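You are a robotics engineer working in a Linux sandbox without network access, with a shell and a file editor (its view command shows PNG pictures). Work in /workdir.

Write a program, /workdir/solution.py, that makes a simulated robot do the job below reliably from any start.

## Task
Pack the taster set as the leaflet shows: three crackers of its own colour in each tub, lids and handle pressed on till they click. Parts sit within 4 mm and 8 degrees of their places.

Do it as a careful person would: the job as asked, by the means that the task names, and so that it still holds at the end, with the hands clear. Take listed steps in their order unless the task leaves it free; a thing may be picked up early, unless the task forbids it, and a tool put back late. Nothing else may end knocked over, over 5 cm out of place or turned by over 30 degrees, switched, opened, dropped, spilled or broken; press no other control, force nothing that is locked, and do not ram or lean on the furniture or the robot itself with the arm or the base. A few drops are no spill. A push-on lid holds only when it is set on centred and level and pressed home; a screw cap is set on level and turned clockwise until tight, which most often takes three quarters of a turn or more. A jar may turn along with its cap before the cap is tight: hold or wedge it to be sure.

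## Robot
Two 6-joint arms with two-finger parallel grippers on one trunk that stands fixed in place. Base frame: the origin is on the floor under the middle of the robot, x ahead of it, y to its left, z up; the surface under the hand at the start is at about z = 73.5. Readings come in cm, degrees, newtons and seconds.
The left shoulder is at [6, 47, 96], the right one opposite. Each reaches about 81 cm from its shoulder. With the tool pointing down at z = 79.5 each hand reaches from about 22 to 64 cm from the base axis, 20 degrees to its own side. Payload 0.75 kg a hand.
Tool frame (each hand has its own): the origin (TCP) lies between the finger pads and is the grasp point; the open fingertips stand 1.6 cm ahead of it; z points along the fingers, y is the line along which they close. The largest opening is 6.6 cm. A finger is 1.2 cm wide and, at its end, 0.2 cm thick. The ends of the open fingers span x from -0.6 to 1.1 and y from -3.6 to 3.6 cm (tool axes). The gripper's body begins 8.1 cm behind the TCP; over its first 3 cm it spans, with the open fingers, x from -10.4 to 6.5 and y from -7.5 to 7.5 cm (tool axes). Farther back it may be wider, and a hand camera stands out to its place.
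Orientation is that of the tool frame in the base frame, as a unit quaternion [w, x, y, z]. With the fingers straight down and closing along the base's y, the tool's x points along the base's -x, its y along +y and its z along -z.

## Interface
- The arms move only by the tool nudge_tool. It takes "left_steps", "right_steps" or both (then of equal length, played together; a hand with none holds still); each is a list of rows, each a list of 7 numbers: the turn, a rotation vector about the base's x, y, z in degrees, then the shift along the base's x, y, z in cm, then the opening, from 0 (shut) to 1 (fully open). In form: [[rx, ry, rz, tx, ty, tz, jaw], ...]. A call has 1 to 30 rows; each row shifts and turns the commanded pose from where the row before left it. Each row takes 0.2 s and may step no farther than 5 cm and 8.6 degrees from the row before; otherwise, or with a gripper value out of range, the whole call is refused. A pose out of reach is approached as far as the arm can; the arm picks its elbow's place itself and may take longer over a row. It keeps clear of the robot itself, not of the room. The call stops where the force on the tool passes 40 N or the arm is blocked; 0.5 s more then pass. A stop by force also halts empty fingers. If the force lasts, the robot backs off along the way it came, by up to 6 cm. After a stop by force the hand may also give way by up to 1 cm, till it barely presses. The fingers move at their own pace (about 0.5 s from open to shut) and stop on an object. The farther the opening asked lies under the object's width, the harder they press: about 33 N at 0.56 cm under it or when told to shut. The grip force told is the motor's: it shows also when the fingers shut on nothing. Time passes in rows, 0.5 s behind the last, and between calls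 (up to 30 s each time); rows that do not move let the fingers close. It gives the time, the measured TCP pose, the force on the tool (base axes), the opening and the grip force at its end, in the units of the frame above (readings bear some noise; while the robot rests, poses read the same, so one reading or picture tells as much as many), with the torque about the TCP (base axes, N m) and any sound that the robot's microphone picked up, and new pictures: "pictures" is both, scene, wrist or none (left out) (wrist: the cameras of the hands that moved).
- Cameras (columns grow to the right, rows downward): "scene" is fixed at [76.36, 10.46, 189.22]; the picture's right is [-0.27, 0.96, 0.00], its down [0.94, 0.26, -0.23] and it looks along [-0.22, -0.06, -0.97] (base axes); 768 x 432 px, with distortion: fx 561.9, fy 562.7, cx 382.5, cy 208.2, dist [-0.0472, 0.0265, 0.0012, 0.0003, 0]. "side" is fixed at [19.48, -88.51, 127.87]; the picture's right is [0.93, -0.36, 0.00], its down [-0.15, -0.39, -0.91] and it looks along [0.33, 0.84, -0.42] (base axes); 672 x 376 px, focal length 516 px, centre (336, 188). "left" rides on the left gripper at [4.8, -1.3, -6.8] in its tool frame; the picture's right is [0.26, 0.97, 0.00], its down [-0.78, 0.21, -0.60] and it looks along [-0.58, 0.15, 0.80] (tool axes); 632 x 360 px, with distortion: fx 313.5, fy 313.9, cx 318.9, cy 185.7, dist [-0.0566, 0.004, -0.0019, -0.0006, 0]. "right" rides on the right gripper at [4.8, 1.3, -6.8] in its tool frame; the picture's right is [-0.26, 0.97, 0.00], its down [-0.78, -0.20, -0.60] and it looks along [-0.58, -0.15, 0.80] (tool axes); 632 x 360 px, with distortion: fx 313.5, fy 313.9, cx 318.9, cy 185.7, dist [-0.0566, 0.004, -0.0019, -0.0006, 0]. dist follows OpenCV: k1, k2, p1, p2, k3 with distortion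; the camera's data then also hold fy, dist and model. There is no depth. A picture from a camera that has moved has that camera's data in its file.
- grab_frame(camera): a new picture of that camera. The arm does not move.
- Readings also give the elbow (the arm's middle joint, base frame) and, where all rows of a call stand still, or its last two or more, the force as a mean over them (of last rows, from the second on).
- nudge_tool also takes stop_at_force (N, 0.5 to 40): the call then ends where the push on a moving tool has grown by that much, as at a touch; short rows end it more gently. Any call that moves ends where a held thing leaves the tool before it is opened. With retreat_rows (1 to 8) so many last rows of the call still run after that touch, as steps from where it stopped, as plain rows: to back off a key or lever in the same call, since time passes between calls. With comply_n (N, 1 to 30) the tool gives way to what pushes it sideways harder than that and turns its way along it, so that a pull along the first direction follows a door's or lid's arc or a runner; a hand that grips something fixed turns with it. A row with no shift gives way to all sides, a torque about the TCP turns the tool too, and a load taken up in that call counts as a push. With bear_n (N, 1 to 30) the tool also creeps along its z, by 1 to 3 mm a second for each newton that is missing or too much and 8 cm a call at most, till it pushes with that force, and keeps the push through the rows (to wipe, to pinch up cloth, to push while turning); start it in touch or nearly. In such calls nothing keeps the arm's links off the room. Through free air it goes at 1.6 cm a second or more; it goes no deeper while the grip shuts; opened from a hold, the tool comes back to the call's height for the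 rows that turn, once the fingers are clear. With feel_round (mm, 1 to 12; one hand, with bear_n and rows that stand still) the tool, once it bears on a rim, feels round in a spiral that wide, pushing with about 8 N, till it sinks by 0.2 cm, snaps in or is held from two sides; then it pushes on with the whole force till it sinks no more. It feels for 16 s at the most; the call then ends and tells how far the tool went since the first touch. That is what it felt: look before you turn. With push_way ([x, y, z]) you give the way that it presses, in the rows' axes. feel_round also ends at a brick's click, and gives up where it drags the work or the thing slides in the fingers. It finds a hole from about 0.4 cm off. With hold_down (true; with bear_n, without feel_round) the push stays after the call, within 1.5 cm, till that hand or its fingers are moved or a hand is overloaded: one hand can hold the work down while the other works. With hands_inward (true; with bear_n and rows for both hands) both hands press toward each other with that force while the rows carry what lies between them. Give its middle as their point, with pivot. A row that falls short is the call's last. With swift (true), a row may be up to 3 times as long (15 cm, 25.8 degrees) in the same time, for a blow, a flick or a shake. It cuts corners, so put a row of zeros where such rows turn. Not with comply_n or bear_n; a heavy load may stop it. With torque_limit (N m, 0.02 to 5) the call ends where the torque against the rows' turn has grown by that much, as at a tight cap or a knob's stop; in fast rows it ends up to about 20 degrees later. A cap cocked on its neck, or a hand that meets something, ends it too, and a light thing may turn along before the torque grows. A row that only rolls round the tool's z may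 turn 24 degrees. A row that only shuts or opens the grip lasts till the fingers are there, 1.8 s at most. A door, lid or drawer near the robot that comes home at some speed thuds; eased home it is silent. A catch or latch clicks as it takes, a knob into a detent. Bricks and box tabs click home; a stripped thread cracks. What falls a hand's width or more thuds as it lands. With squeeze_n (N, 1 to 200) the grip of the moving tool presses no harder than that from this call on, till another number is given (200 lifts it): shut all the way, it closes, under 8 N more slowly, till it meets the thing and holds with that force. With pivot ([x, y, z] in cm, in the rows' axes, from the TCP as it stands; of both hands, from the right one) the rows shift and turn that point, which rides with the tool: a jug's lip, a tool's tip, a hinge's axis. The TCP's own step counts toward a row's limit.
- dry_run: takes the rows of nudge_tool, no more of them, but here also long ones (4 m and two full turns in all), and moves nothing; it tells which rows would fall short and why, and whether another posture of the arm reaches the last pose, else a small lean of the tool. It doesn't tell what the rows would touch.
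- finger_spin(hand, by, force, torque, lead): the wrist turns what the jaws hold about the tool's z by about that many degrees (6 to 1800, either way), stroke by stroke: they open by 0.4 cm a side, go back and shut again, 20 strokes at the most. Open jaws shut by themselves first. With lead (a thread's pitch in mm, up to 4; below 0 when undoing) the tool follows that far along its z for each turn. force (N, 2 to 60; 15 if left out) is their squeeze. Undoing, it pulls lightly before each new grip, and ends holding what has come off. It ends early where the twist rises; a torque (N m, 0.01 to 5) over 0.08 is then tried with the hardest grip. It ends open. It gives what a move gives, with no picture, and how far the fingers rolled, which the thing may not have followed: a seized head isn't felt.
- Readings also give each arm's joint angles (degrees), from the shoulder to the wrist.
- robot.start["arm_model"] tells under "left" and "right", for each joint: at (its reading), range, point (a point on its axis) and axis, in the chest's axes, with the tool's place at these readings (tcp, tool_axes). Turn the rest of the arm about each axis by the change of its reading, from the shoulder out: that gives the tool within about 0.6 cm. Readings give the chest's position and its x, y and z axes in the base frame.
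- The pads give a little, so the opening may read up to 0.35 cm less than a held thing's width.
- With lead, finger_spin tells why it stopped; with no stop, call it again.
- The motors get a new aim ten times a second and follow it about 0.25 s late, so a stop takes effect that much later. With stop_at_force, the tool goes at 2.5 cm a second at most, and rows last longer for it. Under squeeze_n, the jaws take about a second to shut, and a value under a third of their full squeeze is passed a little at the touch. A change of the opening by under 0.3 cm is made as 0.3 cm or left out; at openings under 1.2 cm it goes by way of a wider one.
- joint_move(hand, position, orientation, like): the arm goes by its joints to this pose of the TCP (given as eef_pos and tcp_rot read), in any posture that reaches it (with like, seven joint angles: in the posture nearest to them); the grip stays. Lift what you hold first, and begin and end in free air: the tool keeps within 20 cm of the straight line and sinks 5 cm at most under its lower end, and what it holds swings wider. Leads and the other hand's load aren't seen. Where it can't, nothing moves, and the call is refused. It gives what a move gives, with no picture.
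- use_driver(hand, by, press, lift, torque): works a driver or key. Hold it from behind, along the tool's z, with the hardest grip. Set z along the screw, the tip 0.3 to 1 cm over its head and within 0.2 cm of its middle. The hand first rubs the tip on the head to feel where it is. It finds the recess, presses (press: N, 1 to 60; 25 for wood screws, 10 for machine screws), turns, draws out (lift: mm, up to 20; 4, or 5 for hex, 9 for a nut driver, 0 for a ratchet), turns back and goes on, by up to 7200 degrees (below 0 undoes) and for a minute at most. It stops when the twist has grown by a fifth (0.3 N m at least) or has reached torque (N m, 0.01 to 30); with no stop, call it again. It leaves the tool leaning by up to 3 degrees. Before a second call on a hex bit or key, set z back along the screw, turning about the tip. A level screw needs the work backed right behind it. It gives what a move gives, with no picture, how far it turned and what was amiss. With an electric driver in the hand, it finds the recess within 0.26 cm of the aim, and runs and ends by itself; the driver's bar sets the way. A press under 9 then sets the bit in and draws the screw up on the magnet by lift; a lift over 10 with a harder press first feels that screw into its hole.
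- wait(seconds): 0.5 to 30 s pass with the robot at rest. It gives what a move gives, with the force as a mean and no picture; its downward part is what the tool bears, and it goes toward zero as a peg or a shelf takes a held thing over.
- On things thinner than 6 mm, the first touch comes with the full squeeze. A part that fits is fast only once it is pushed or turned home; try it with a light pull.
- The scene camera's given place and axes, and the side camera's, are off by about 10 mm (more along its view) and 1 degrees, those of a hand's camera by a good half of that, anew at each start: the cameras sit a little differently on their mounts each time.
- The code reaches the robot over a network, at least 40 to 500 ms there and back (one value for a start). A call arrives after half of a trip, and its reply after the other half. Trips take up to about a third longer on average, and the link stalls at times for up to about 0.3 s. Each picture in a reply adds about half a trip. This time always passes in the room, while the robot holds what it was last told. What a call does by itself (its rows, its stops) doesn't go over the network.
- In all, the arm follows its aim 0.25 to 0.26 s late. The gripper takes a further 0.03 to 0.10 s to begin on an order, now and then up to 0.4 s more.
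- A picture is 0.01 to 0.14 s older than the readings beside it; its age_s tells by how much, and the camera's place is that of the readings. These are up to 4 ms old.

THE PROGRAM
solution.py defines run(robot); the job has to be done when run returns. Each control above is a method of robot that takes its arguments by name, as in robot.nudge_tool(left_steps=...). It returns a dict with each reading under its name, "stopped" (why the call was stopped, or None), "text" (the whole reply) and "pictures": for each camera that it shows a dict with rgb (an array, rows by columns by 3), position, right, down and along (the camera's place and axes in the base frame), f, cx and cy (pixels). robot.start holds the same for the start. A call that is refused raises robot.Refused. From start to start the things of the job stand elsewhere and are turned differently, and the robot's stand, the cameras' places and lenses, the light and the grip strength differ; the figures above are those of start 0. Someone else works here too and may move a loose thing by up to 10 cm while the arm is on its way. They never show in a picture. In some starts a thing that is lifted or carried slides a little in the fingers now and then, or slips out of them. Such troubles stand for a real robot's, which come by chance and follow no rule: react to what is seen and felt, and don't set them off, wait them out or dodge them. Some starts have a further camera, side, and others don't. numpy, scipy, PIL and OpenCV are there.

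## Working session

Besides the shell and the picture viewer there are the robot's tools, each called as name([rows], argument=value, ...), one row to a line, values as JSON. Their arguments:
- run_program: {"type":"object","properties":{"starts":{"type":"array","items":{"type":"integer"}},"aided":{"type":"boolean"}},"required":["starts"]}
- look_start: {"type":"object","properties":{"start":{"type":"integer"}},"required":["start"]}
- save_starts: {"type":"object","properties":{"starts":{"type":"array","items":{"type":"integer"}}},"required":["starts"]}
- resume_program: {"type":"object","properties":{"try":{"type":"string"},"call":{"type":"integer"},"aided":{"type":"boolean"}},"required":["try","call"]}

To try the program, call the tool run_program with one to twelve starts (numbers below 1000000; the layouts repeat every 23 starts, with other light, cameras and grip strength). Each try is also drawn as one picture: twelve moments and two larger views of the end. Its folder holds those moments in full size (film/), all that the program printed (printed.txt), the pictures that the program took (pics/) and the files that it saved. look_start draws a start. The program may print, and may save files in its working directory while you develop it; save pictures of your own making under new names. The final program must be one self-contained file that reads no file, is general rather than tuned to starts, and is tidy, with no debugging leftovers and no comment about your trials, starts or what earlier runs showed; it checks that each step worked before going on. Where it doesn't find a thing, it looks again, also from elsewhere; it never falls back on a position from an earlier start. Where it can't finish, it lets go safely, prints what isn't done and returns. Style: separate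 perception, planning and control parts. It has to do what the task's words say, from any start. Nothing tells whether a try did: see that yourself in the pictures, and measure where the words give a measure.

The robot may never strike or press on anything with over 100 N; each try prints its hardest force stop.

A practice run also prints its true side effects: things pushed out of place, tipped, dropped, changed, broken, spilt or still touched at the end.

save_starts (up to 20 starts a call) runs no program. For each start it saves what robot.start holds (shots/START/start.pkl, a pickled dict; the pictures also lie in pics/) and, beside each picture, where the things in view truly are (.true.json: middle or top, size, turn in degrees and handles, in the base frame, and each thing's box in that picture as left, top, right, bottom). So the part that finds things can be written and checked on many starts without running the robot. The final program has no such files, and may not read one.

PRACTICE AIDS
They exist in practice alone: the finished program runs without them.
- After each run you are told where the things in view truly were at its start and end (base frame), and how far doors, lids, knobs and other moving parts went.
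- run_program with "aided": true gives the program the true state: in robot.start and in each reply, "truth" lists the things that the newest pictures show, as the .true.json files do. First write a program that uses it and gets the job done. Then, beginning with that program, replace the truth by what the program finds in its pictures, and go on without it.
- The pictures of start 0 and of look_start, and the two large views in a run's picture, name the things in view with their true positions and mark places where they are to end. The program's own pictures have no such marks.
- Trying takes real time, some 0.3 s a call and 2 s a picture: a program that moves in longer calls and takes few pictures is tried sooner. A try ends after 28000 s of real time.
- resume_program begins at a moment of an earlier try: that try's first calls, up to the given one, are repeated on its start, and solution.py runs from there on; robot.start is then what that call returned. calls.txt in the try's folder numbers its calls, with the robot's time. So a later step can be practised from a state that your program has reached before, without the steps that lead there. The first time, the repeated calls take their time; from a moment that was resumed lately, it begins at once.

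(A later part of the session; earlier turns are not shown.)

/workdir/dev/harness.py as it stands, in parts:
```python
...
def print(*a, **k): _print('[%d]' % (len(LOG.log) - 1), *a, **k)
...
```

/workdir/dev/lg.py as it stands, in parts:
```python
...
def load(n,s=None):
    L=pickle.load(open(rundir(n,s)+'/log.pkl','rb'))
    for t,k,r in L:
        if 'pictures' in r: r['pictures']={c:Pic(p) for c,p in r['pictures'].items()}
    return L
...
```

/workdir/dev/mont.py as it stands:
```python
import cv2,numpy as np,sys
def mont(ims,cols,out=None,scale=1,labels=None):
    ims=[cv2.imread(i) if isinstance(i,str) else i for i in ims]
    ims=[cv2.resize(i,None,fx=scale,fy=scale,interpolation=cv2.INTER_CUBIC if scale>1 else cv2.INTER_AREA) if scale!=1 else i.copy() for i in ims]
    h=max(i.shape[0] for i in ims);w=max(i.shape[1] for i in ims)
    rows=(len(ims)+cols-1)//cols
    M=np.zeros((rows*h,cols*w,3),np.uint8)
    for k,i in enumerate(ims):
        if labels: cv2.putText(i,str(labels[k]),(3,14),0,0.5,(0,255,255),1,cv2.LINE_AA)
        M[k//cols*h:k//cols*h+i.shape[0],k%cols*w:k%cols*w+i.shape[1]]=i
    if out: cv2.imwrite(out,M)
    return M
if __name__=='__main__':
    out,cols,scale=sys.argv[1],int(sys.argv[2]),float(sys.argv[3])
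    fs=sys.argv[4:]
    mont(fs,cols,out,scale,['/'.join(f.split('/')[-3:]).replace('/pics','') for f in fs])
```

```bash
cd /workdir; for f in mk harness xbase job rp nv lg; do echo "#### $f"; cat dev/$f.py; done; ls runs shots
```

```text
#### mk
"""mk.py EXPERIMENT|job [RUN[_START] CALL]"""
import sys,glob,pickle,py_compile
a=sys.argv[1:]; parts=sorted(glob.glob('/workdir/src/*.py'))
s=''.join(open(f).read() for f in parts)
if a[0]!='final':
    s+=open('/workdir/dev/xbase.py').read()+open(f'/workdir/dev/{a[0]}.py').read()
    st,fr='',0
    if len(a)>1:
        r=a[1].split('_'); d=sorted(glob.glob('/workdir/runs/%03d_start%s'%(int(r[0]),r[1] if len(r)>1 else '*')))[0]; fr=int(a[2])
        N=pickle.load(open(d+'/notes.pkl','rb'))[0]; c={i:k['data'] for i,t,k in N if t=='checkpoint'}
        if fr not in c: sys.exit(f'checkpoints: {list(c)}')
        st=c[fr]
    s+=f'\n_STATE={st!r}\n_FROM={fr}\n'+open('/workdir/dev/harness.py').read()
open('/workdir/solution.py','w').write(s); py_compile.compile('/workdir/solution.py',doraise=True)
#### harness

# ---- development harness ----
import pickle as _pk, traceback as _tb, io as _io, base64 as _b64, zlib as _zl, time as _time
np.set_printoptions(precision=2, suppress=True, linewidth=220)
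class _Log:
    def __init__(s, robot):
        s._r = robot; s.start = robot.start; s.Refused = robot.Refused; s.log = [('skipped', {}, {})] * _FROM; s.truth = {}; s.newest = []; s.refused = 0
        s._add('start', {}, robot.start)
    def _add(s, name, k, r):
        for t in r.get('truth') or []:
            if 'cracker' not in t['name']: s.truth[t['name']] = t
        if r.get('truth'): s.newest = r['truth']
        for c, p in (r.get('pictures') or {}).items(): p['_id'] = (len(s.log), c)
        r = dict(r)
        r['pictures'] = {c: dict(p, rgb=cv2.imencode('.png', p['rgb'], [cv2.IMWRITE_PNG_COMPRESSION, 1])[1]) for c, p in (r.get('pictures') or {}).items()}
        s.log.append((name, k, r))
    def __getattr__(s, name):
        f = getattr(s._r, name)
        def g(**k):
            try: r = f(**k)
            except s.Refused as e:
                s.log.append((name, k, {'refused': str(e)})); print('REFUSED', e); raise
            s._add(name, k, r); return r
        return g
_NOTES = []
def note(tag, **k): _NOTES.append((len(LOG.log) - 1, tag, k))
_print = print
def print(*a, **k): _print('[%d]' % (len(LOG.log) - 1), *a, **k)
_vi = View.__init__
def _vinit(s, picture, frame): _vi(s, picture, frame); s.id = picture.get('_id')
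View.__init__ = _vinit
_wi = WristView.__init__
def _winit(s, reply, model):
    _wi(s, reply, model); _MODELS[model.side] = model
    note('view', id=s.id, offsets=model.offsets.copy(), flex=model.flex.copy(), mount=model.mount.copy())
WristView.__init__ = _winit
_MODELS = {}
class _P(_pk.Pickler):
    def persistent_id(s, o):
        if o is LOG: return 'robot'
        if isinstance(o, type) and o.__module__ == View.__module__: return 'class ' + o.__name__
        if isinstance(o, dict) and 'rgb' in o: return 'none'
    def reducer_override(s, o):
        if not isinstance(o, type) and type(o).__module__ == View.__module__ and o is not LOG: return type(o).__new__, (type(o),), o.__dict__
        return NotImplemented
class _U(_pk.Unpickler):
    def persistent_load(s, p): return LOG if p == 'robot' else None if p == 'none' else globals()[p[6:]]
def checkpoint(state, tag=''):
    b = _io.BytesIO(); _P(b).dump((state, LOG.truth)); note('checkpoint', data=_b64.b64encode(_zl.compress(b.getvalue())).decode()); print('CHECKPOINT', tag)
def resumed():
    if not _STATE: return None
    state, LOG.truth = _U(_io.BytesIO(_zl.decompress(_b64.b64decode(_STATE)))).load()
    return state
_run = run
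def run(robot):
    global LOG
    LOG = _Log(robot); t0 = _time.time()
    try: _run(LOG)
    except Exception: print(_tb.format_exc())
    finally:
        print('real s', round(_time.time() - t0), 'cpu', round(_time.process_time()))
        _pk.dump(LOG.log, open('log.pkl', 'wb'))
        _pk.dump((_NOTES, {k: (m.offsets, m.flex, m.mount) for k, m in _MODELS.items()}), open('notes.pkl', 'wb'))
#### xbase

def dd(a,b): return difference(a,b)*np.r_[1,1,1,[57.3]*3]
def tframe(t): return standing(*t['centre'][:2],t['yaw']*DEG,t['foot_top_z'][0])
def tname(p): return {'tub':p.colour+' taster tub','lid':p.colour+' taster lid','cracker':p.colour+' wheel cracker','carrier':'pink tub carrier','handle':'pink carrier handle'}.get(p.kind,'?')
def tnear(p,F=None):
    F=p.frame if F is None else F
    ts=[t for t in LOG.newest if t['name']==tname(p)]
    return min(ts,key=lambda t:np.linalg.norm(tframe(t)[:3,3]-F[:3,3])) if ts and F is not None else None
def terr(p,F=None):
    F=p.frame if F is None else F; t=tnear(p,F)
    return 'T?' if t is None else 'Terr %s tilt %s'%(F[:3,3]-tframe(t)[:3,3],t['tilt'])
#### job

def _wrap(owner,name,after=None,before=None):
    f=owner[name] if isinstance(owner,dict) else owner.__dict__[name]; static=isinstance(f,staticmethod); f=f.__func__ if static else f
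    def g(*a,**k):
        s=before(*a,**k) if before else None
        r=f(*a,**k)
        if after: after(r,s,*a,**k)
        return r
    if isinstance(owner,dict): owner[name]=g
    else: setattr(owner,name,staticmethod(g) if static else g)
G_=globals(); FITS=[]
def _fit(r,s,views,guess,outline,spread,*a):
    FITS.append(r); del FITS[:-3]
_wrap(G_,'fit_edges',_fit)
def fs(): return '(%d %.2f)'%(FITS[-1].agreeing,FITS[-1].share) if FITS else ''
def _plan(r,s,*a,**k):
    if r: print('  plan',r.side,'cost %.1f lean %.0f az %.0f>%.0f'%(r.cost,azimuth_and_lean(r.grasp)[1]/DEG,*[wrap(azimuth_and_lean(T)[0]-bearing(r.side,T[:3,3]))/DEG for T in(r.grasp,r.release)]))
for n in('plan_transfer','plan_carrier','plan_handover'): _wrap(G_,n,_plan)
def _stock(r,s,b,views):
    note('stock',ids=[v.id for v in views]); T=[t for n,k,rep in LOG.log[-40:] for t in rep.get('truth') or []]; o=[]
    for p in b.parts:
        if p.packed: continue
        ts=[t for t in T if t['name']==tname(p)]
        o.append('%s %s'%(p,None if p.frame is None else (p.frame[:2,3].round(1).tolist(),round(float(min([np.linalg.norm(p.frame[:2,3]-t['centre'][:2]) for t in ts] or [-1])),1))))
    print('stock','; '.join(o),'stand',None if b.stand.frame is None else (b.stand.frame[:2,3],round(heading(b.stand.frame)/DEG)))
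_wrap(Bench,'take_stock',_stock)
def _again(r,s,b,view,p):
    note('again',id=view.id,part=(p.kind,p.colour),last=p.frame,found=r); print('  find',p,None if r is None else r[:3,3]-p.frame[:3,3],fs(),terr(p,r))
_wrap(Bench,'find_again',_again)
def _held(r,s,view,p,held):
    note('held',id=view.id,part=(p.kind,p.colour),last=held,found=r); print('  held',None if r is None else dd(r,held),fs(),terr(p,view.tool@(held if r is None else r)))
_wrap(G_,'locate_held',_held)
def _seated(r,s,view,p,socket):
    note('seated',id=view.id,part=(p.kind,p.colour),last=socket,found=r); print('  seated',p,dd(FITS[-1].frame,socket),r is not None,fs(),terr(p,FITS[-1].frame))
_wrap(G_,'locate_seated',_seated)
def _car(r,s,view,guess,filled):
    note('carrier',id=view.id,last=guess,filled=filled,found=r and r.frame); print('  carrier',r and dd(r.frame,guess),fs(),terr(Part('carrier','pink'),r.frame if r else guess))
_wrap(G_,'locate_carrier',_car)
def _hd(r,s,views,guess,spread,sunk=0):
    note('handle',ids=[v.id for v in views],last=guess,found=r); print('  handle',r is not None,dd(FITS[-1].frame,guess),fs(),terr(Part('handle','pink'),FITS[-1].frame))
_wrap(G_,'locate_handle',_hd)
def _cal(r,s,j,h,w): print('calibrated',h.side,h.model.offsets/DEG,h.model.flex/DEG,'res',np.linalg.norm(j.calibration.solve(),axis=1).round(1))
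_wrap(Job,'calibrate',_cal)
def _arr(r,s,h,tool,tol,points=((0,0,0),),**k):
    if tol<.11 or len(LOG.log)-s>3: print('  arrive',len(LOG.log)-s,(apply(h.pose,points)-apply(tool,points)).ravel(),dd(h.pose,tool)[3:])
_wrap(Hand,'arrive',_arr,lambda *a,**k:len(LOG.log))
def _low(r,s,h,tool): h._low=dd(h.pose,tool)
_wrap(Hand,'lower',_low)
_wrap(Hand,'grip',lambda r,s,h,sq:print('  grip',r,LOG.log[-1][2][h.side+'_grasp_force'],'at',getattr(h,'_low',None)))
_press=Hand.press
def press(h,tool,point):
    n=len(LOG.log)
    try: r=_press(h,tool,point)
    finally:
        for _,k,rep in LOG.log[n:]: print('     press',apply(h.model.true_pose(read_joints(rep,h.side)),point)-apply(tool,point),rep[h.side+'_force'],rep.get('heard') or '')
    return r
Hand.press=press
def _go(h,o):
    h._off=None if h.load is None else (h.pose@h.held)[:3,3]
    if h.load is not None: print('  let go',h.load,h._off,'F',LOG.log[-1][2][h.side+'_force'],'w',h.opening)
_wrap(Hand,'let_go',None,_go)
def _call(r,s,l,c,**k):
    if l.reply['stopped'] or (l.reply.get('heard') or 'snap')!='snap': print('!!',l.reply['stopped'],l.reply.get('heard'))
    for t in l.reply.get('truth') or []:
        if 'cracker' in t['name']: continue
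        old=SEEN.get(t['name']); SEEN[t['name']]=t
        if old and abs(t['foot_top_z'][0]-TABLE)<.2 and abs(old['foot_top_z'][0]-TABLE)<.2 and np.hypot(*np.subtract(t['centre'],old['centre'])[:2])>.45: print('!! MOVED',t['name'],old['centre'],old['yaw'],t['centre'],t['yaw'],t['tilt'])
SEEN={}
_wrap(Link,'call',_call)
def inside(b):
    c=LOG.truth.get('pink tub carrier')
    if not c: return
    C=inverse(tframe(c))
    if abs(wrap(heading(tframe(c))-heading(b.carrier.frame)))>2: C=pose(axes=about_z(np.pi))@C
    print('  IN',[(t['name'].split()[0][0]+t['name'].split()[-1][:2],(p-[SOCKET_X.get(t['name'].split()[0],0),0,0]).round(1).tolist(),t['tilt']) for t in LOG.newest for p in [apply(C,t['centre'])] if abs(p[0])<12 and abs(p[1])<4 and t['name']!='pink tub carrier' and (t['name'].split()[0]==getattr(b,'_c',None) or not hasattr(b,'_c'))])
def run(robot):
    job=resumed()
    try:
        if job is None:
            job=Job(robot); job.get_ready(); checkpoint(job,'ready')
        job.link.reply=robot.start if _FROM else job.link.reply
        job.fetch_carrier()
        while job.next_part() is not None:
            p=job.next_part(); checkpoint(job,str(p)); job.step(); job.bench._c=p.colour; inside(job.bench)
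        print('PACKED')
    except Trouble as t: print('NOT DONE',t)
    job.finish()
    job.look_at(job.hands['right'],job.bench.carrier.frame[:3,3]+4*UP,30,-40,55); job.bench.__dict__.pop('_c',0); inside(job.bench); job.finish()
#### rp
"""rp.py RUN[_START] [FROM]: replays the current code on a run's logged replies"""
import sys,subprocess,os; sys.path.insert(0,'/workdir/dev')
from lg import *
class End(BaseException): pass
class Fake:
    class Refused(Exception): pass
    def __init__(s,L,i): s.L=L; s.i=i; s.start=s.conv(L[i][2])
    def conv(s,r):
        r=dict(r); r['pictures']={c:dict(p,rgb=p['rgb']) for c,p in r.get('pictures',{}).items()}; return r
    def __getattr__(s,name):
        def f(**k):
            s.i+=1
            if s.i>=len(s.L): raise End('log ended')
            n,kk,r=s.L[s.i]
            if n!=name or set(k)!=set(kk): raise End(f'diverged at {s.i}: {name} {list(k)} vs {n} {list(kk)}')
            if 'refused' in r: raise s.Refused(r['refused'])
            return s.conv(r)
        return f
def build(run,fr=0,x='job'):
    s=''.join(open(f).read() for f in sorted(glob.glob('/workdir/src/*.py')))+open('/workdir/dev/xbase.py').read()+open(f'/workdir/dev/{x}.py').read()
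    st=''
    if fr:
        N=pickle.load(open(rundir(*run.split('_'))+'/notes.pkl','rb'))[0]; c={i:k['data'] for i,t,k in N if t=='checkpoint'}
        fr=max(i for i in c if i<=fr); st=c[fr]
    s+=f'\n_STATE={st!r}\n_FROM={fr}\n'+open('/workdir/dev/harness.py').read()
    open('/tmp/replay_src.py','w').write(s); g={'__name__':'sol'}; exec(compile(s,'/tmp/replay_src.py','exec'),g); return g,fr
def replay(g,run,fr):
    L=load(*run.split('_')); g['LOG']=g['_Log'](Fake(L,fr))
    try: g['_run'](g['LOG'])
    except End as e: print(e)
if __name__=='__main__':
    g,fr=build(sys.argv[1],int(sys.argv[2]) if len(sys.argv)>2 else 0); replay(g,sys.argv[1],fr)
#### nv
"""views of a run with the calibration that they had"""
from pf import *
class Run:
    def __init__(s,run):
        run=str(run); s.name=run; s.L=load(*run.split('_')); s.N=pickle.load(open(rundir(*run.split('_'))+'/notes.pkl','rb'))[0]
        s.cal={k['id']:k for i,t,k in s.N if t=='view'}
    def notes(s,tag): return [k for i,t,k in s.N if t==tag]
    def view(s,id):
        if isinstance(id,int): id=[k for k in s.cal if k[0]==id][0]
        k=s.cal[id]; m=ArmModel(id[1]); m.offsets,m.flex,m.mount=k['offsets'],k['flex'],k['mount']; return WristView(s.L[id[0]][2],m)
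    def truth(s,id): return s.L[id[0]][2].get('truth') or []
def tframe(t): return standing(*t['centre'][:2],t['yaw']*DEG,t['foot_top_z'][0])
def tname(kind,c): return {'tub':c+' taster tub','lid':c+' taster lid','cracker':c+' wheel cracker','carrier':'pink tub carrier','handle':'pink carrier handle'}[kind]
def draw(v,items,S=1.5):
    im=np.clip(v.rgb[...,::-1],0,255).astype(np.uint8).copy(); im[v.hidden>0]=(im[v.hidden>0]*.6+[60,0,0]).astype(np.uint8); im=cv2.resize(im,None,fx=S,fy=S,interpolation=cv2.INTER_CUBIC)
    for F,outline in items:
        for e in outline(apply(inverse(F),v.eye)):
            if len(e.points):
                for p in v.project(apply(F,e.points)):
                    if abs(p).max()<3000: cv2.circle(im,tuple(np.round(((p+.5)*S-.5)*4).astype(int)),5,(255,255,0),-1,cv2.LINE_AA,2)
    return im
#### lg
import pickle,glob,cv2,numpy as np,sys
sys.path.insert(0,'/workdir/dev')
from mont import mont
np.set_printoptions(precision=2,suppress=True,linewidth=220)
def rundir(n,s=None): return sorted(glob.glob('/workdir/runs/%03d_start%s'%(int(n),'*' if s is None else s)))[0]
class Pic(dict):
    def __getitem__(s,k):
        v=dict.__getitem__(s,k)
        return cv2.imdecode(v,1) if k=='rgb' and v.ndim<3 else v
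def load(n,s=None):
    L=pickle.load(open(rundir(n,s)+'/log.pkl','rb'))
    for t,k,r in L:
        if 'pictures' in r: r['pictures']={c:Pic(p) for c,p in r['pictures'].items()}
    return L
def lib():
    g={}
    for f in sorted(glob.glob('/workdir/src/*.py')): exec(compile(open(f).read(),f,'exec'),g)
    return g
if __name__=='__main__':
    L=load(*sys.argv[1].split('_')); out,cols,scale=sys.argv[2],int(sys.argv[3]),float(sys.argv[4]); ims=[];lab=[]
    for a in sys.argv[5:]:
        r=a.split(':')[0].split('-')
        for i in range(int(r[0]),min(int(r[-1])+1,len(L))):
          for c,p in L[i][2].get('pictures',{}).items():
            if ':' in a and a.split(':')[1]!=c: continue
            ims.append(p['rgb'][...,::-1].copy()); lab.append(f'{i} {c}')
    mont(ims,cols,out,scale,lab); print(lab)
runs:
003_start0
004_start20
005_start15
005_start19
006_start15
007_start15
008_start15
009_start15
010_start15
011_start15
012_start15
013_start15
014_start15
015_start15
016_start15
017_start15
018_start15
019_start1

shots:
0
1
10
11
12
13
14
15
16
17
18
19
2
20
21
22
3
4
5
6
7
8
9
```

```bash
cd /workdir; cut -c1-260 runs/019_start1/printed.txt; cat dev/pf.py
```

```text
[4]   carrier [-0.01  2.44 -0.38  0.19  1.03  3.89] (337 0.96) Terr [ 0.09  0.64 -0.38] tilt 0
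[5]   carrier [-0.06  0.09  0.33 -0.25 -0.31  0.18] (426 0.97) Terr [0.65 0.5  0.33] tilt 0
[6]   carrier [-0.02  0.1  -0.3   0.71 -0.13 -0.  ] (316 0.95) Terr [ 0.46  0.09 -0.3 ] tilt 0
[7]   carrier [-0.1  -0.03  0.13 -0.14  0.44  0.1 ] (414 0.95) Terr [ 0.19 -0.11  0.13] tilt 0
[8]   carrier [ 0.05  0.02 -0.03  0.2  -0.01  0.07] (286 0.93) Terr [ 0.35 -0.13 -0.03] tilt 0
[8] calibrated left [ 0.02 -0.21  0.06  0.07 -0.87  2.39] [ 0.    0.    0.02 -0.2   0.1   0.  ] res [0.5 1.2 1.2 1.5 0.4]
[14]   carrier [ 0.22  0.2  -0.3  -2.26 -2.78  2.96] (384 0.99) Terr [ 0.52  0.05 -0.3 ] tilt 0
[15]   carrier [ 0.01  0.05  0.02 -0.51 -0.38 -0.18] (359 0.99) Terr [ 0.35 -0.02  0.02] tilt 0
[16]   carrier [-0.02 -0.08 -0.21 -0.29 -0.17 -0.3 ] (397 0.98) Terr [ 0.44 -0.03 -0.21] tilt 0
[17]   carrier [ 0.01  0.02 -0.04 -0.44 -0.38 -0.11] (385 0.97) Terr [ 0.35 -0.05 -0.04] tilt 0
[18]   carrier [ 0.02  0.02 -0.08 -0.54 -0.31 -0.28] (368 0.98) Terr [ 0.37 -0.04 -0.08] tilt 0
[18] calibrated right [-1.22 -0.51  0.1   2.91  0.08  1.12] [ 0.   -0.    0.01 -0.05 -0.09  0.  ] res [0.5 1.3 1.2 1.5 0.4 1.2 1.6 1.7 1.2 1.4]
[24] stock green tub ([72.0, -32.5], 0.3); orange tub ([47.5, -19.2], 0.2); red tub ([57.6, -24.9], 0.2); green cracker ([61.2, 26.0], 0.4); orange cracker ([55.9, 24.8], 0.3); red cracker ([59.4, 31.9], 0.3); green cracker ([52.7, 36.0], 0.2); orange cracker 
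[24] CHECKPOINT ready
[24]   plan left cost 0.4 lean 5 az 30>-37
[26]   carrier [-0.02  0.01  0.12 -0.34  0.18  0.04] (262 0.89) Terr [ 0.32 -0.06  0.12] tilt 0
[29]   carrier [-0.01  0.03  0.14 -0.36  0.14 -0.1 ] (240 0.89) Terr [ 0.32 -0.03  0.14] tilt 0
[32]   grip 5.66 22.2 at [-0.04 -0.   -0.07 -0.1  -0.05  0.12]
[35]   let go pink carrier [28.84  3.27 73.61] F [0.9, -0.7, 3.4] w 5.66
[37]   carrier [-0.33  0.29  0.1  -0.28  0.36  0.2 ] (406 0.94) Terr [ 0.28 -0.02  0.1 ] tilt 0
[38]   carrier [ 0.04  0.02  0.11 -0.4   0.32 -0.04] (408 0.92) Terr [0.31 0.   0.11] tilt 0
[39]   carrier [-0.01 -0.1   0.04 -0.53  0.66 -0.04] (334 0.95) Terr [ 0.38 -0.14  0.04] tilt 0
[40]   carrier [-0.04  0.02  0.06 -0.25 -0.02 -0.09] (379 0.94) Terr [0.29 0.   0.06] tilt 0
[40] calibrated left [ 0.06 -0.11  0.13  0.09 -0.84  2.23] [ 0.   -0.   -0.02 -0.26  0.05  0.  ] res [0.7 1.2 1.6 1.8 1.  1.2 1.6 1.7 1.2 1.4 2.  2.4 1.5]
[42]   carrier [-0.05  0.14 -0.16 -0.06 -0.06 -0.34] (419 0.94) Terr [ 0.27  0.09 -0.16] tilt 0
[43]   carrier [ 0.11  0.05 -0.01 -0.33 -0.73 -0.32] (393 0.98) Terr [ 0.26 -0.04 -0.01] tilt 0
[44]   carrier [-0.04 -0.06 -0.14 -0.27  0.29 -0.1 ] (373 0.97) Terr [ 0.1  -0.1  -0.14] tilt 0
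[44] calibrated right [-1.09 -1.2   0.39  2.81  0.16  1.07] [0.   0.04 0.03 0.28 0.13 0.  ] res [0.8 1.4 1.8 1.8 1.1 1.8 1.8 1.8 1.6 2.  1.9 2.6 1.4 1.5 3.2 2.6]
[44] CHECKPOINT green tub
[44]   plan right cost 2.7 lean 32 az -0>12
[45]   find green tub [-0.28  0.08  0.09] (171 0.96) Terr [-0.04 -0.08  0.56] tilt 0
[48]   find green tub [ 0.02  0.03 -0.02] (165 0.93) Terr [-0.01 -0.06  0.54] tilt 0
[51]   grip 4.75 10.0 at [-0.    0.03 -0.01 -0.05 -0.1  -0.65]
[53]   held [-0.1  -0.03  0.04  0.12 -1.11 -0.07] (104 0.95) Terr [ 0.12 -0.1   0.27] tilt 1
[53]   carrier None (22 0.29) Terr [ 0.15 -0.06  0.  ] tilt 0
[53] Packing the green tub: the carrier is not where it was.
[60]   let go green tub [42.18  9.13 73.74] F [1.1, 0.2, 4.7] w 4.75
[76]   carrier [ 0.15  0.01 -0.02 -0.33  0.06 -0.17] (401 0.97) Terr [ 0.15 -0.09 -0.02] tilt 0
[76] stock green tub ([42.2, 9.0], 0.2); orange tub ([47.3, -19.3], 0.0); red tub ([57.4, -25.0], 0.2); green cracker ([52.7, 35.8], 0.1); orange cracker ([56.8, 42.4], 0.1); red cracker ([63.3, 37.9], 0.2); green cracker ([61.0, 25.9], 0.2); orange cracker ([
[76]   plan left cost 0.0 lean 0 az 0>0
[78]   find green tub [-0.03  0.03  0.1 ] (125 0.98) Terr [ 0.12 -0.06  0.16] tilt 0
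[81]   find green tub [0.02 0.03 0.01] (110 0.92) Terr [ 0.14 -0.03  0.17] tilt 0
[84]   grip 4.79 9.7 at [-0.09  0.   -0.03  0.02  0.22  0.13]
[85]   held [ 0.02  0.01 -0.04  0.19 -0.66 -0.  ] (70 0.92) Terr [0.08 0.03 0.31] tilt 1
[85]   carrier [-0.09  0.03  0.07 -0.2   0.22  0.16] (100 0.97) Terr [ 0.06 -0.06  0.07] tilt 0
[87]   arrive 2 [-0.01  0.01 -0.02] [0.35 0.24 0.11]
[88]   let go green tub [28.5  10.4  74.42] F [-0.4, 1.6, 10.8] w 4.79
[90]   seated green tub [ 0.11 -0.13  0.1  -0.35 -0.33 -0.  ] True (80 0.89) Terr [ 0.17 -0.06  0.1 ] tilt 0
[90]   IN [('gtu', [0.1, 0.0, 4.3], 0)]
[90] CHECKPOINT orange tub
[90]   plan right cost 0.0 lean 4 az -0>0
[92]   find orange tub [-0.09 -0.06  0.33] (166 0.98) Terr [-0.11 -0.03  0.38] tilt 0
[94]   find orange tub [-0.02 -0.   -0.  ] (154 0.94) Terr [-0.13 -0.03  0.38] tilt 0
[99]   grip 4.81 9.9 at [ 0.   -0.02  0.01 -0.03 -0.38 -0.16]
[100]   held [-0.18 -0.02  0.01  0.02 -1.54  0.01] (113 0.90) Terr [0.09 0.   0.28] tilt 1
[100]   carrier [ 0.08 -0.01 -0.01 -0.05 -0.1   0.01] (76 0.96) Terr [ 0.14 -0.07 -0.01] tilt 0
[103]   arrive 3 [ 0.05 -0.05 -0.02] [-0.15  0.16 -0.  ]
[104]   let go orange tub [28.69  3.32 74.36] F [1.4, 2.7, 8.5] w 4.81
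[106]   seated orange tub [ 0.17  0.05  0.11 -0.17 -0.71 -0.  ] True (148 0.91) Terr [ 0.11 -0.01  0.11] tilt 0
[106]   IN [('otu', [0.0, 0.2, 4.3], 0)]
[106] CHECKPOINT red tub
[106]   plan right cost 0.1 lean 4 az -0>0
[107]   find red tub [-0.02  0.08  0.1 ] (151 0.89) Terr [-0.05 -0.09  0.44] tilt 0
[110]   find red tub [0.01 0.02 0.01] (141 0.85) Terr [-0.04 -0.07  0.45] tilt 0
[114]   grip 4.73 9.8 at [-0.17  0.03 -0.23 -0.1   0.19 -0.22]
[115]   held [-0.15 -0.06 -0.01  0.52 -1.72 -0.03] (100 0.82) Terr [ 0.11 -0.04  0.34] tilt 2
[115]   carrier [-0.01 -0.03 -0.03 -0.27 -0.14 -0.21] (92 0.99) Terr [ 0.13 -0.09 -0.03] tilt 0
[117]   arrive 2 [-0.07  0.04 -0.13] [ 0.22 -0.03 -0.11]
[118]   let go red tub [28.6  -3.83 74.43] F [-0.9, -1.0, 12.2] w 4.73
[120]   seated red tub [ 0.11  0.18  0.16 -0.23 -0.69 -0.  ] True (131 0.80) Terr [ 0.12 -0.04  0.16] tilt 0
[120]   IN [('rtu', [-0.1, 0.1, 4.3], 0)]
[120] CHECKPOINT green cracker
[120]   plan left cost 0.1 lean 0 az -24>0
[122]   find green cracker [0.02 0.04 0.  ] (31 1.00) Terr [ 0.12 -0.02 -0.  ] tilt 0
[125]   find green cracker [ 0.04 -0.08 -0.  ] (31 0.91) Terr [ 0.15 -0.1  -0.  ] tilt 0
[128]   grip 2.89 5.7 at [ 0.04 -0.01  0.11 -0.05 -0.16 -0.09]
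[129]   held [-0.04 -0.08  0.   -1.17  0.25 -0.03] (15 0.79) Terr [-0.   -0.11  0.13] tilt 1
[129]   seated green tub [-0.03 -0.04  0.06  0.28  0.2  -0.  ] True (54 0.79) Terr [ 0.12 -0.    0.06] tilt 0
[131]   arrive 2 [-0.02  0.01  0.08] [0.35 0.11 0.12]
[132]   let go green cracker [28.51 10.41 80.72] F [1.2, -1.8, 4.5] w 2.89
[135]   seated green tub [ 0.05  0.02  0.12 -0.35 -0.17 -0.  ] True (92 0.88) Terr [ 0.1  -0.04  0.12] tilt 0
[135]   IN [('gtu', [0.0, 0.1, 4.3], 0), ('gcr', [0.3, -0.3, 1.9], 180)]
[135] CHECKPOINT orange cracker
[135]   plan left cost 0.0 lean 0 az -0>0
[136]   find orange cracker [ 0.06 -0.01  0.01] (32 1.00) Terr [ 0.14 -0.09  0.  ] tilt 0
[139]   find orange cracker [ 0.03 -0.   -0.  ] (30 0.81) Terr [ 0.17 -0.09 -0.  ] tilt 0
[143]   grip 2.87 3.3 at [ 0.21 -0.04  0.01  0.11 -0.52  0.04]
[144]   held [ 0.07  0.   -0.    0.53 -0.95  0.08] (20 0.87) Terr [0.09 0.06 0.27] tilt 2
[144]   seated orange tub [ 0.18  0.11  0.09  0.41 -0.02 -0.  ] True (60 0.76) Terr [0.11 0.02 0.09] tilt 0
[146]   arrive 2 [ 0.01 -0.01 -0.04] [ 0.46  0.14 -0.01]
[147]   let go orange cracker [28.67  3.28 80.72] F [0.7, -1.1, 4.7] w 2.87
[150]   seated orange tub [ 0.1   0.17  0.17 -0.51 -0.47 -0.  ] True (100 0.67) Terr [ 0.23 -0.13  0.17] tilt 0
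[150]   IN [('otu', [-0.2, 0.0, 4.3], 0), ('ocr', [-0.3, 0.1, 1.9], 0)]
[150] CHECKPOINT red cracker
[150]   plan left cost 0.3 lean 12 az -24>0
[151]   find red cracker [ 0.04  0.04 -0.  ] (34 0.97) Terr [ 0.18 -0.03 -0.01] tilt 0
[154]   find red cracker [ 0.04 -0.05  0.  ] (32 0.86) Terr [ 0.22 -0.09 -0.01] tilt 0
[157]   grip 2.89 4.7 at [-0.04  0.1   0.05  0.12  0.25 -0.11]
[158]   held [-0.02 -0.08  0.01 -0.96 -0.24  0.15] (18 0.90) Terr [ 0.02 -0.05  0.27] tilt 2
[158]   seated red tub [0.12 0.15 0.07 0.5  0.49 0.  ] True (66 0.73) Terr [ 0.13 -0.08  0.07] tilt 0
[160]   arrive 2 [-0.05 -0.01  0.  ] [-0.04 -0.09 -0.16]
[161]   let go red cracker [28.67 -3.98 80.71] F [0.3, -1.4, 4.3] w 2.89
[164]   seated red tub [ 0.29 -0.1   0.32 -1.06 -0.61 -0.  ] True (119 0.72) Terr [ 0.3  -0.33  0.32] tilt 0
[164]   IN [('rtu', [-0.1, 0.1, 4.3], 0), ('rcr', [-0.1, 0.3, 1.9], 0)]
[164] CHECKPOINT green cracker
[164]   plan left cost 0.3 lean 12 az -0>-0
[165]   find green cracker [-0.06 -0.18 -0.  ] (29 0.97) Terr [ 0.15 -0.15 -0.  ] tilt 0
[169]   find green cracker [ 0.03 -0.07 -0.  ] (20 1.00) Terr [ 0.18 -0.21 -0.01] tilt 0
[172]   grip 2.91 4.0 at [-0.24  0.07 -0.08 -0.02 -0.   -0.04]
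[173]   held None (13 0.81) Terr [0.11 0.01 0.02] tilt 1
[173] Packing the green cracker: the green cracker is not to be seen in the hand.
[173] Packing the green cracker: there is no room to put the green cracker down.
[173] Packing the green cracker: there is no room to put the green cracker down.
[173] Packing the green cracker: there is no room to put the green cracker down.
[173] NOT DONE the green cracker could not be packed
[174]   IN [('gtu', [0.0, 0.1, 4.3], 0), ('gcr', [0.3, -0.3, 1.9], 180), ('gcr', [-0.2, -0.1, 11.0], 1), ('otu', [-0.2, 0.0, 4.3], 0), ('ocr', [-0.3, 0.1, 1.9], 0), ('rtu', [-0.1, 0.1, 4.3], 0), ('rcr', [-0.1, 0.3, 1.9], 0)]
[175] real s 372 cpu 21
import sys; sys.path.insert(0,'/workdir/dev')
from lg import *; G=lib(); globals().update(G)
def models_of(d):
    M={}
    for h,(o,f,m) in d.items(): a=ArmModel(h); a.offsets,a.flex,a.mount=o,f,m; M[h]=a
    return M
def tr(r,name):
    t=[t for t in r['truth'] if all(w in t['name'] for w in name.split())][0]
    return standing(*t['centre'][:2],t['yaw']*DEG,t['foot_top_z'][0])
def overlay(v,frame,edges,S=4,half=None,raw=False,found=0):
    P=np.vstack([v.project(apply(frame,e.points)) for e in edges if len(e.points)])
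    lo=np.maximum(P.min(0)-15,0).astype(int); hi=np.minimum(P.max(0)+15,[v.width,v.height]).astype(int)
    if half: c=((lo+hi)//2); lo=np.maximum(c-half,0); hi=lo+2*half
    im=cv2.resize(np.clip(v.rgb[lo[1]:hi[1],lo[0]:hi[0],::-1],0,255).astype(np.uint8),None,fx=S,fy=S,interpolation=cv2.INTER_CUBIC)
    if not raw:
        for p in P: cv2.circle(im,tuple(np.round(((p-lo+.5)*S-.5)*4).astype(int)),4,(255,255,0),-1,cv2.LINE_AA,2)
    if found:
        for e in edges:
            for p in find_edges(v,frame,e,found)[1]: cv2.circle(im,tuple(np.round(((p-lo+.5)*S-.5)*4).astype(int)),4,(0,255,255),-1,cv2.LINE_AA,2)
    return im
def pfit(views,frame,outline,g,gs,spread,wob=(.04,.1*DEG),reaches=(6,4,3,2,2)):
    """outline(g,eye) must keep its point set for small changes of g"""
    g=np.array(g,float); g0=g.copy(); n=len(g); frames=[frame.copy() for v in views]; W=np.zeros((len(views),6)); D=np.zeros(6)
    for reach in reaches:
        rows=[];rs=[]
        for k,v in enumerate(views):
            F=nudged(frame,D+W[k]); eye=apply(inverse(F),v.eye); E=outline(g,eye); Es=[outline(g+e*1e-5,eye) for e in np.eye(n)]
            for i,e in enumerate(E):
                p,u,nn,w,_=find_edges(v,F,e,reach)
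                if not len(p): continue
                idx=np.argmin(np.linalg.norm(p[:,None]-e.points[None],axis=2),1)
                f=lambda F,P:((v.project(apply(F,P))-u)*nn).sum(1)
                r=f(F,p); J=np.zeros((len(r),n+6+6*len(views)))
                for a in range(n): J[:,a]=(f(F,Es[a][i].points[idx])-r)/1e-5
                for a in range(6): J[:,n+a]=J[:,n+6+6*k+a]=(f(nudged(F,np.eye(6)[a]*1e-5),p)-r)/1e-5
                rows.append(J*np.sqrt(w)[:,None]); rs.append(r*np.sqrt(w))
        J=np.vstack(rows); r=np.concatenate(rs); x=np.r_[g-g0,D,W.ravel()]; P=1/np.r_[gs,spread,np.tile(np.repeat(wob,3),len(views))]**2; d=np.zeros(len(x))
        for sc in np.geomspace(reach,max(.5,reach/5),8):
            w=1/(1+((r+J@d)/sc)**2); H=(J.T*w)@J+np.diag(P); d=-np.linalg.solve(H,(J.T*w)@r+P*x)
        x=x+d; g=g0+x[:n]; D=x[n:n+6]; W=x[n+6:].reshape(-1,6)
    print('n',len(r),'med',np.median(abs(r+J@d)).round(2),'g',g.round(3).tolist(),'+-',np.sqrt(np.diag(np.linalg.inv(H)))[:n].round(3),'D',D*np.r_[1,1,1,[57.3]*3]); print(W*np.r_[1,1,1,[57.3]*3])
    return g,[nudged(frame,D+w) for w in W]
def cone_sides(eye,r0,z0,r1,z1,n,x=0.0):
    e=eye-[x,0,0]; k=(r1-r0)/(z1-z0); d=np.hypot(*e[:2]); c=(r0+k*(e[2]-z0))/d
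    if abs(c)>=1: return np.zeros((0,3)),np.zeros((0,3))
    a=np.arctan2(e[1],e[0]); out=[]
    for s in(-1,1):
        u=np.array([np.cos(a+s*np.arccos(c)),np.sin(a+s*np.arccos(c)),0]); out.append(segment(u*r0+[x,0,z0],u*r1+[x,0,z1],n))
    return joined(out)
def ray(v,px):
    n=cv2.undistortPoints(np.array([[px]],float),np.array([[v.focal[0],0,v.centre[0]],[0,v.focal[1],v.centre[1]],[0,0,1]]),v.lens)[0,0]
    return v.frame[:3,:3]@unit(np.r_[n,1])
def tri(obs):
    A=0;b=0
    for v,px in obs:
        d=ray(v,px); P=np.eye(3)-np.outer(d,d); A=A+P; b=b+P@v.eye
    return np.linalg.solve(A,b)
def tube(c,r,eye):
    p,t=c; to=eye-p; to=to-t*np.sum(to*t,1)[:,None]; d=np.linalg.norm(to,axis=1)[:,None]; to=to/d; s=np.cross(t,to)
    return [(p+r*(r/d*to+k*np.sqrt(1-(r/d)**2)*s),t) for k in(-1,1)]
```

View /workdir/runs/019_start1/film.png

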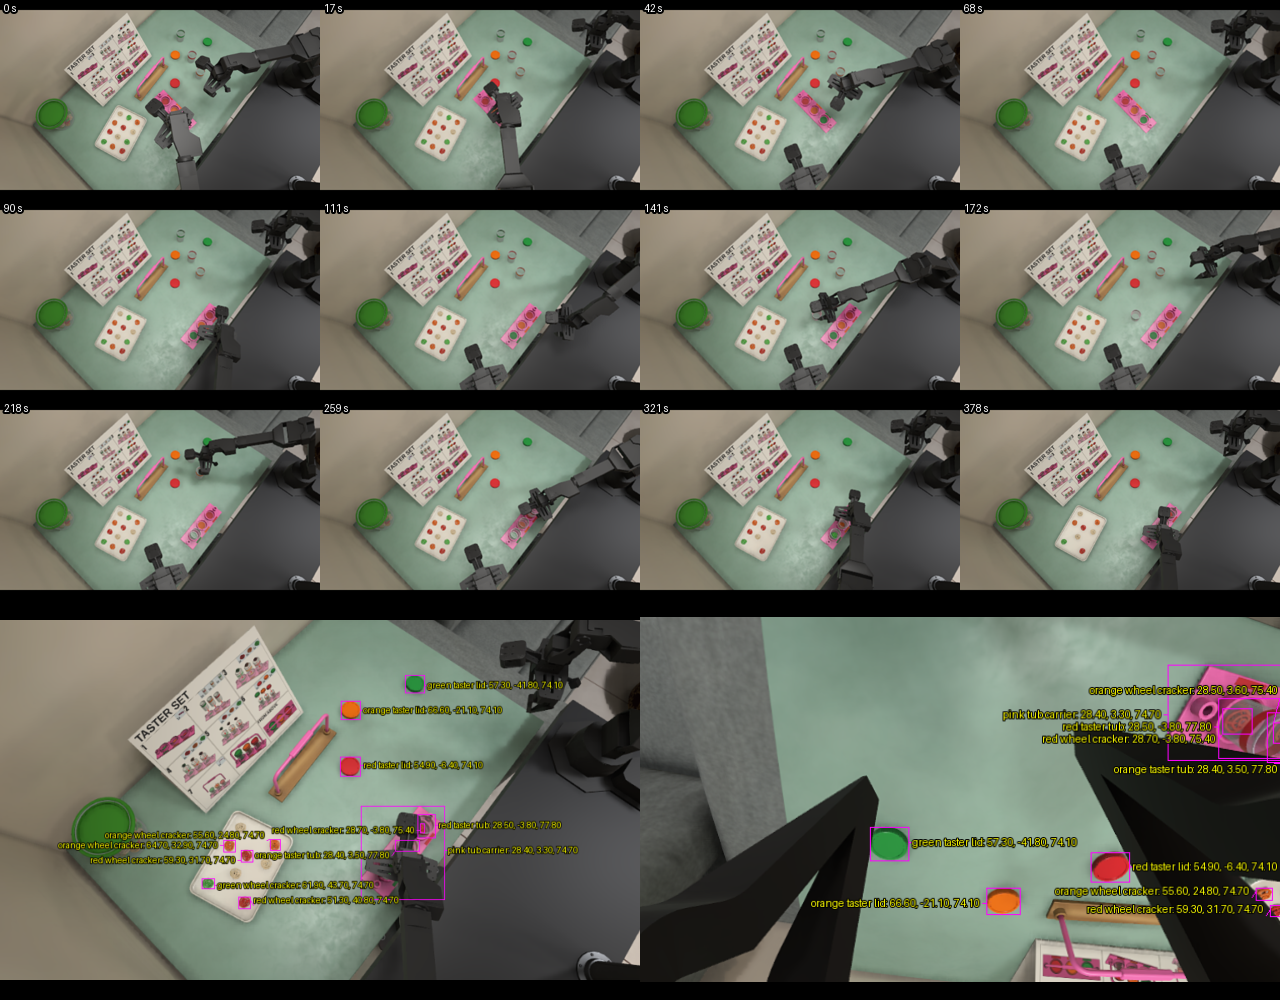

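View /workdir/start0/pics/000_scene.png

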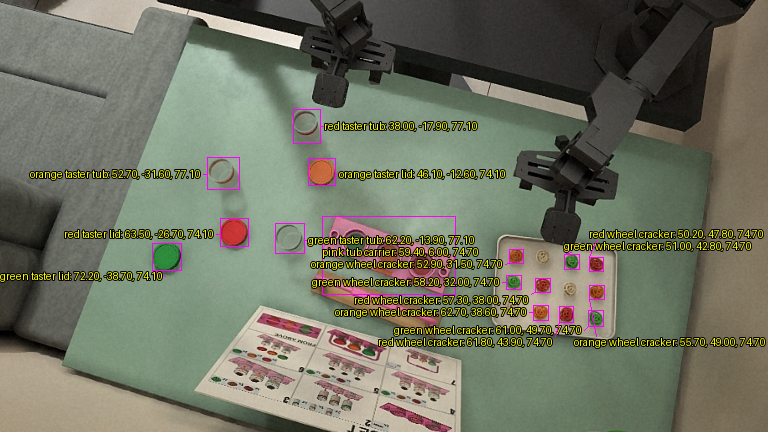

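```bash
cd /workdir; ls start0 start0/pics; python - <<'E'
import json
d=json.load(open('shots/0/pics/000_scene.true.json')) if __import__('os').path.exists('shots/0/pics/000_scene.true.json') else None
print(json.dumps(d)[:3000])
E
cat > /tmp/a.py <<'E'
import sys; sys.path.insert(0,'/workdir/dev')
from lg import *
L=load(19)
ims=[]
for i in (10,11,20,21):
    for c,p in L[i][2]['pictures'].items(): ims.append(p['rgb'][...,::-1].copy())
mont(ims,2,'/tmp/m.png',1.3,[10,11,20,21])
E
python /tmp/a.py
```

```text
start0:
pics

start0/pics:
000_left.json
000_left.png
000_right.json
000_right.png
000_scene.json
000_scene.png
000_side.json
000_side.png
{"time_s": 0.0, "things": [{"name": "pink tub carrier", "centre": [59.4, 6.0, 74.7], "size": [26.4, 8.4, 2.5], "yaw": 86.0, "tilt": 0, "foot_top_z": [73.5, 76.0], "box": [322, 216, 455, 294]}, {"name": "green taster tub", "centre": [62.2, -13.9, 77.1], "size": [5.1, 5.1, 7.2], "yaw": 137.0, "tilt": 0, "foot_top_z": [73.5, 80.7], "box": [275, 223, 304, 253]}, {"name": "green wheel cracker", "centre": [51.0, 42.8, 74.7], "size": [3.0, 3.0, 1.6], "yaw": -126.0, "tilt": 0, "foot_top_z": [73.9, 75.5], "box": [564, 254, 579, 269]}, {"name": "green wheel cracker", "centre": [58.2, 32.0, 74.7], "size": [3.0, 3.0, 1.6], "yaw": 147.0, "tilt": 0, "foot_top_z": [73.9, 75.5], "box": [506, 275, 521, 289]}, {"name": "green wheel cracker", "centre": [61.0, 49.7, 74.7], "size": [3.0, 3.0, 1.6], "yaw": -81.0, "tilt": 0, "foot_top_z": [73.9, 75.5], "box": [588, 310, 603, 326]}, {"name": "orange taster tub", "centre": [52.7, -31.6, 77.1], "size": [5.1, 5.1, 7.2], "yaw": 73.0, "tilt": 0, "foot_top_z": [73.5, 80.7], "box": [207, 157, 239, 189]}, {"name": "orange wheel cracker", "centre": [52.9, 31.5, 74.7], "size": [3.0, 3.0, 1.6], "yaw": -90.0, "tilt":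 0, "foot_top_z": [73.9, 75.5], "box": [509, 249, 523, 263]}, {"name": "orange wheel cracker", "centre": [55.7, 49.0, 74.7], "size": [3.0, 3.0, 1.6], "yaw": 93.0, "tilt": 0, "foot_top_z": [73.9, 75.5], "box": [589, 285, 604, 299]}, {"name": "orange wheel cracker", "centre": [62.7, 38.6, 74.7], "size": [3.0, 3.0, 1.6], "yaw": 77.0, "tilt": 0, "foot_top_z": [73.9, 75.5], "box": [533, 305, 548, 320]}, {"name": "red taster tub", "centre": [38.0, -17.9, 77.1], "size": [5.1, 5.1, 7.2], "yaw": 106.0, "tilt": 0, "foot_top_z": [73.5, 80.7], "box": [293, 109, 320, 143]}, {"name": "red wheel cracker", "centre": [50.2, 47.8, 74.7], "size": [3.0, 3.0, 1.6], "yaw": 90.0, "tilt": 0, "foot_top_z": [73.9, 75.5], "box": [589, 257, 603, 271]}, {"name": "red wheel cracker", "centre": [57.3, 38.0, 74.7], "size": [3.0, 3.0, 1.6], "yaw": -8.0, "tilt": 0, "foot_top_z": [73.9, 75.5], "box": [535, 278, 550, 292]}, {"name": "red wheel cracker", "centre": [61.8, 43.9, 74.7], "size": [3.0, 3.0, 1.6], "yaw": 179.0, "tilt": 0, "foot_top_z": [73.9, 75.5], "box": [559, 306, 573, 322]}, {"name": "green taster lid", "centre": [72.2, -38.7, 74.1], "size": [5.8, 5.8, 1.2], "yaw": -146.0, "tilt": 0, "foot_top_z": [73.5, 74.6], "box": [152, 243, 181, 270]}, {"name": "orange taster lid", "centre": [46.1, -12.6, 74.1], "size": [5.8, 5.8, 1.2], "yaw": -84.0, "tilt": 0, "foot_top_z": [73.5, 74.6], "box": [308, 158, 335, 185]}, {"name": "red taster lid", "centre": [63.5, -26.7, 74.1], "size": [5.8, 5.8, 1.2], "yaw": 80.0, "tilt": 0, "foot_top_z": [73.5, 74.6], "box": [220, 218, 248, 246]}]}
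```

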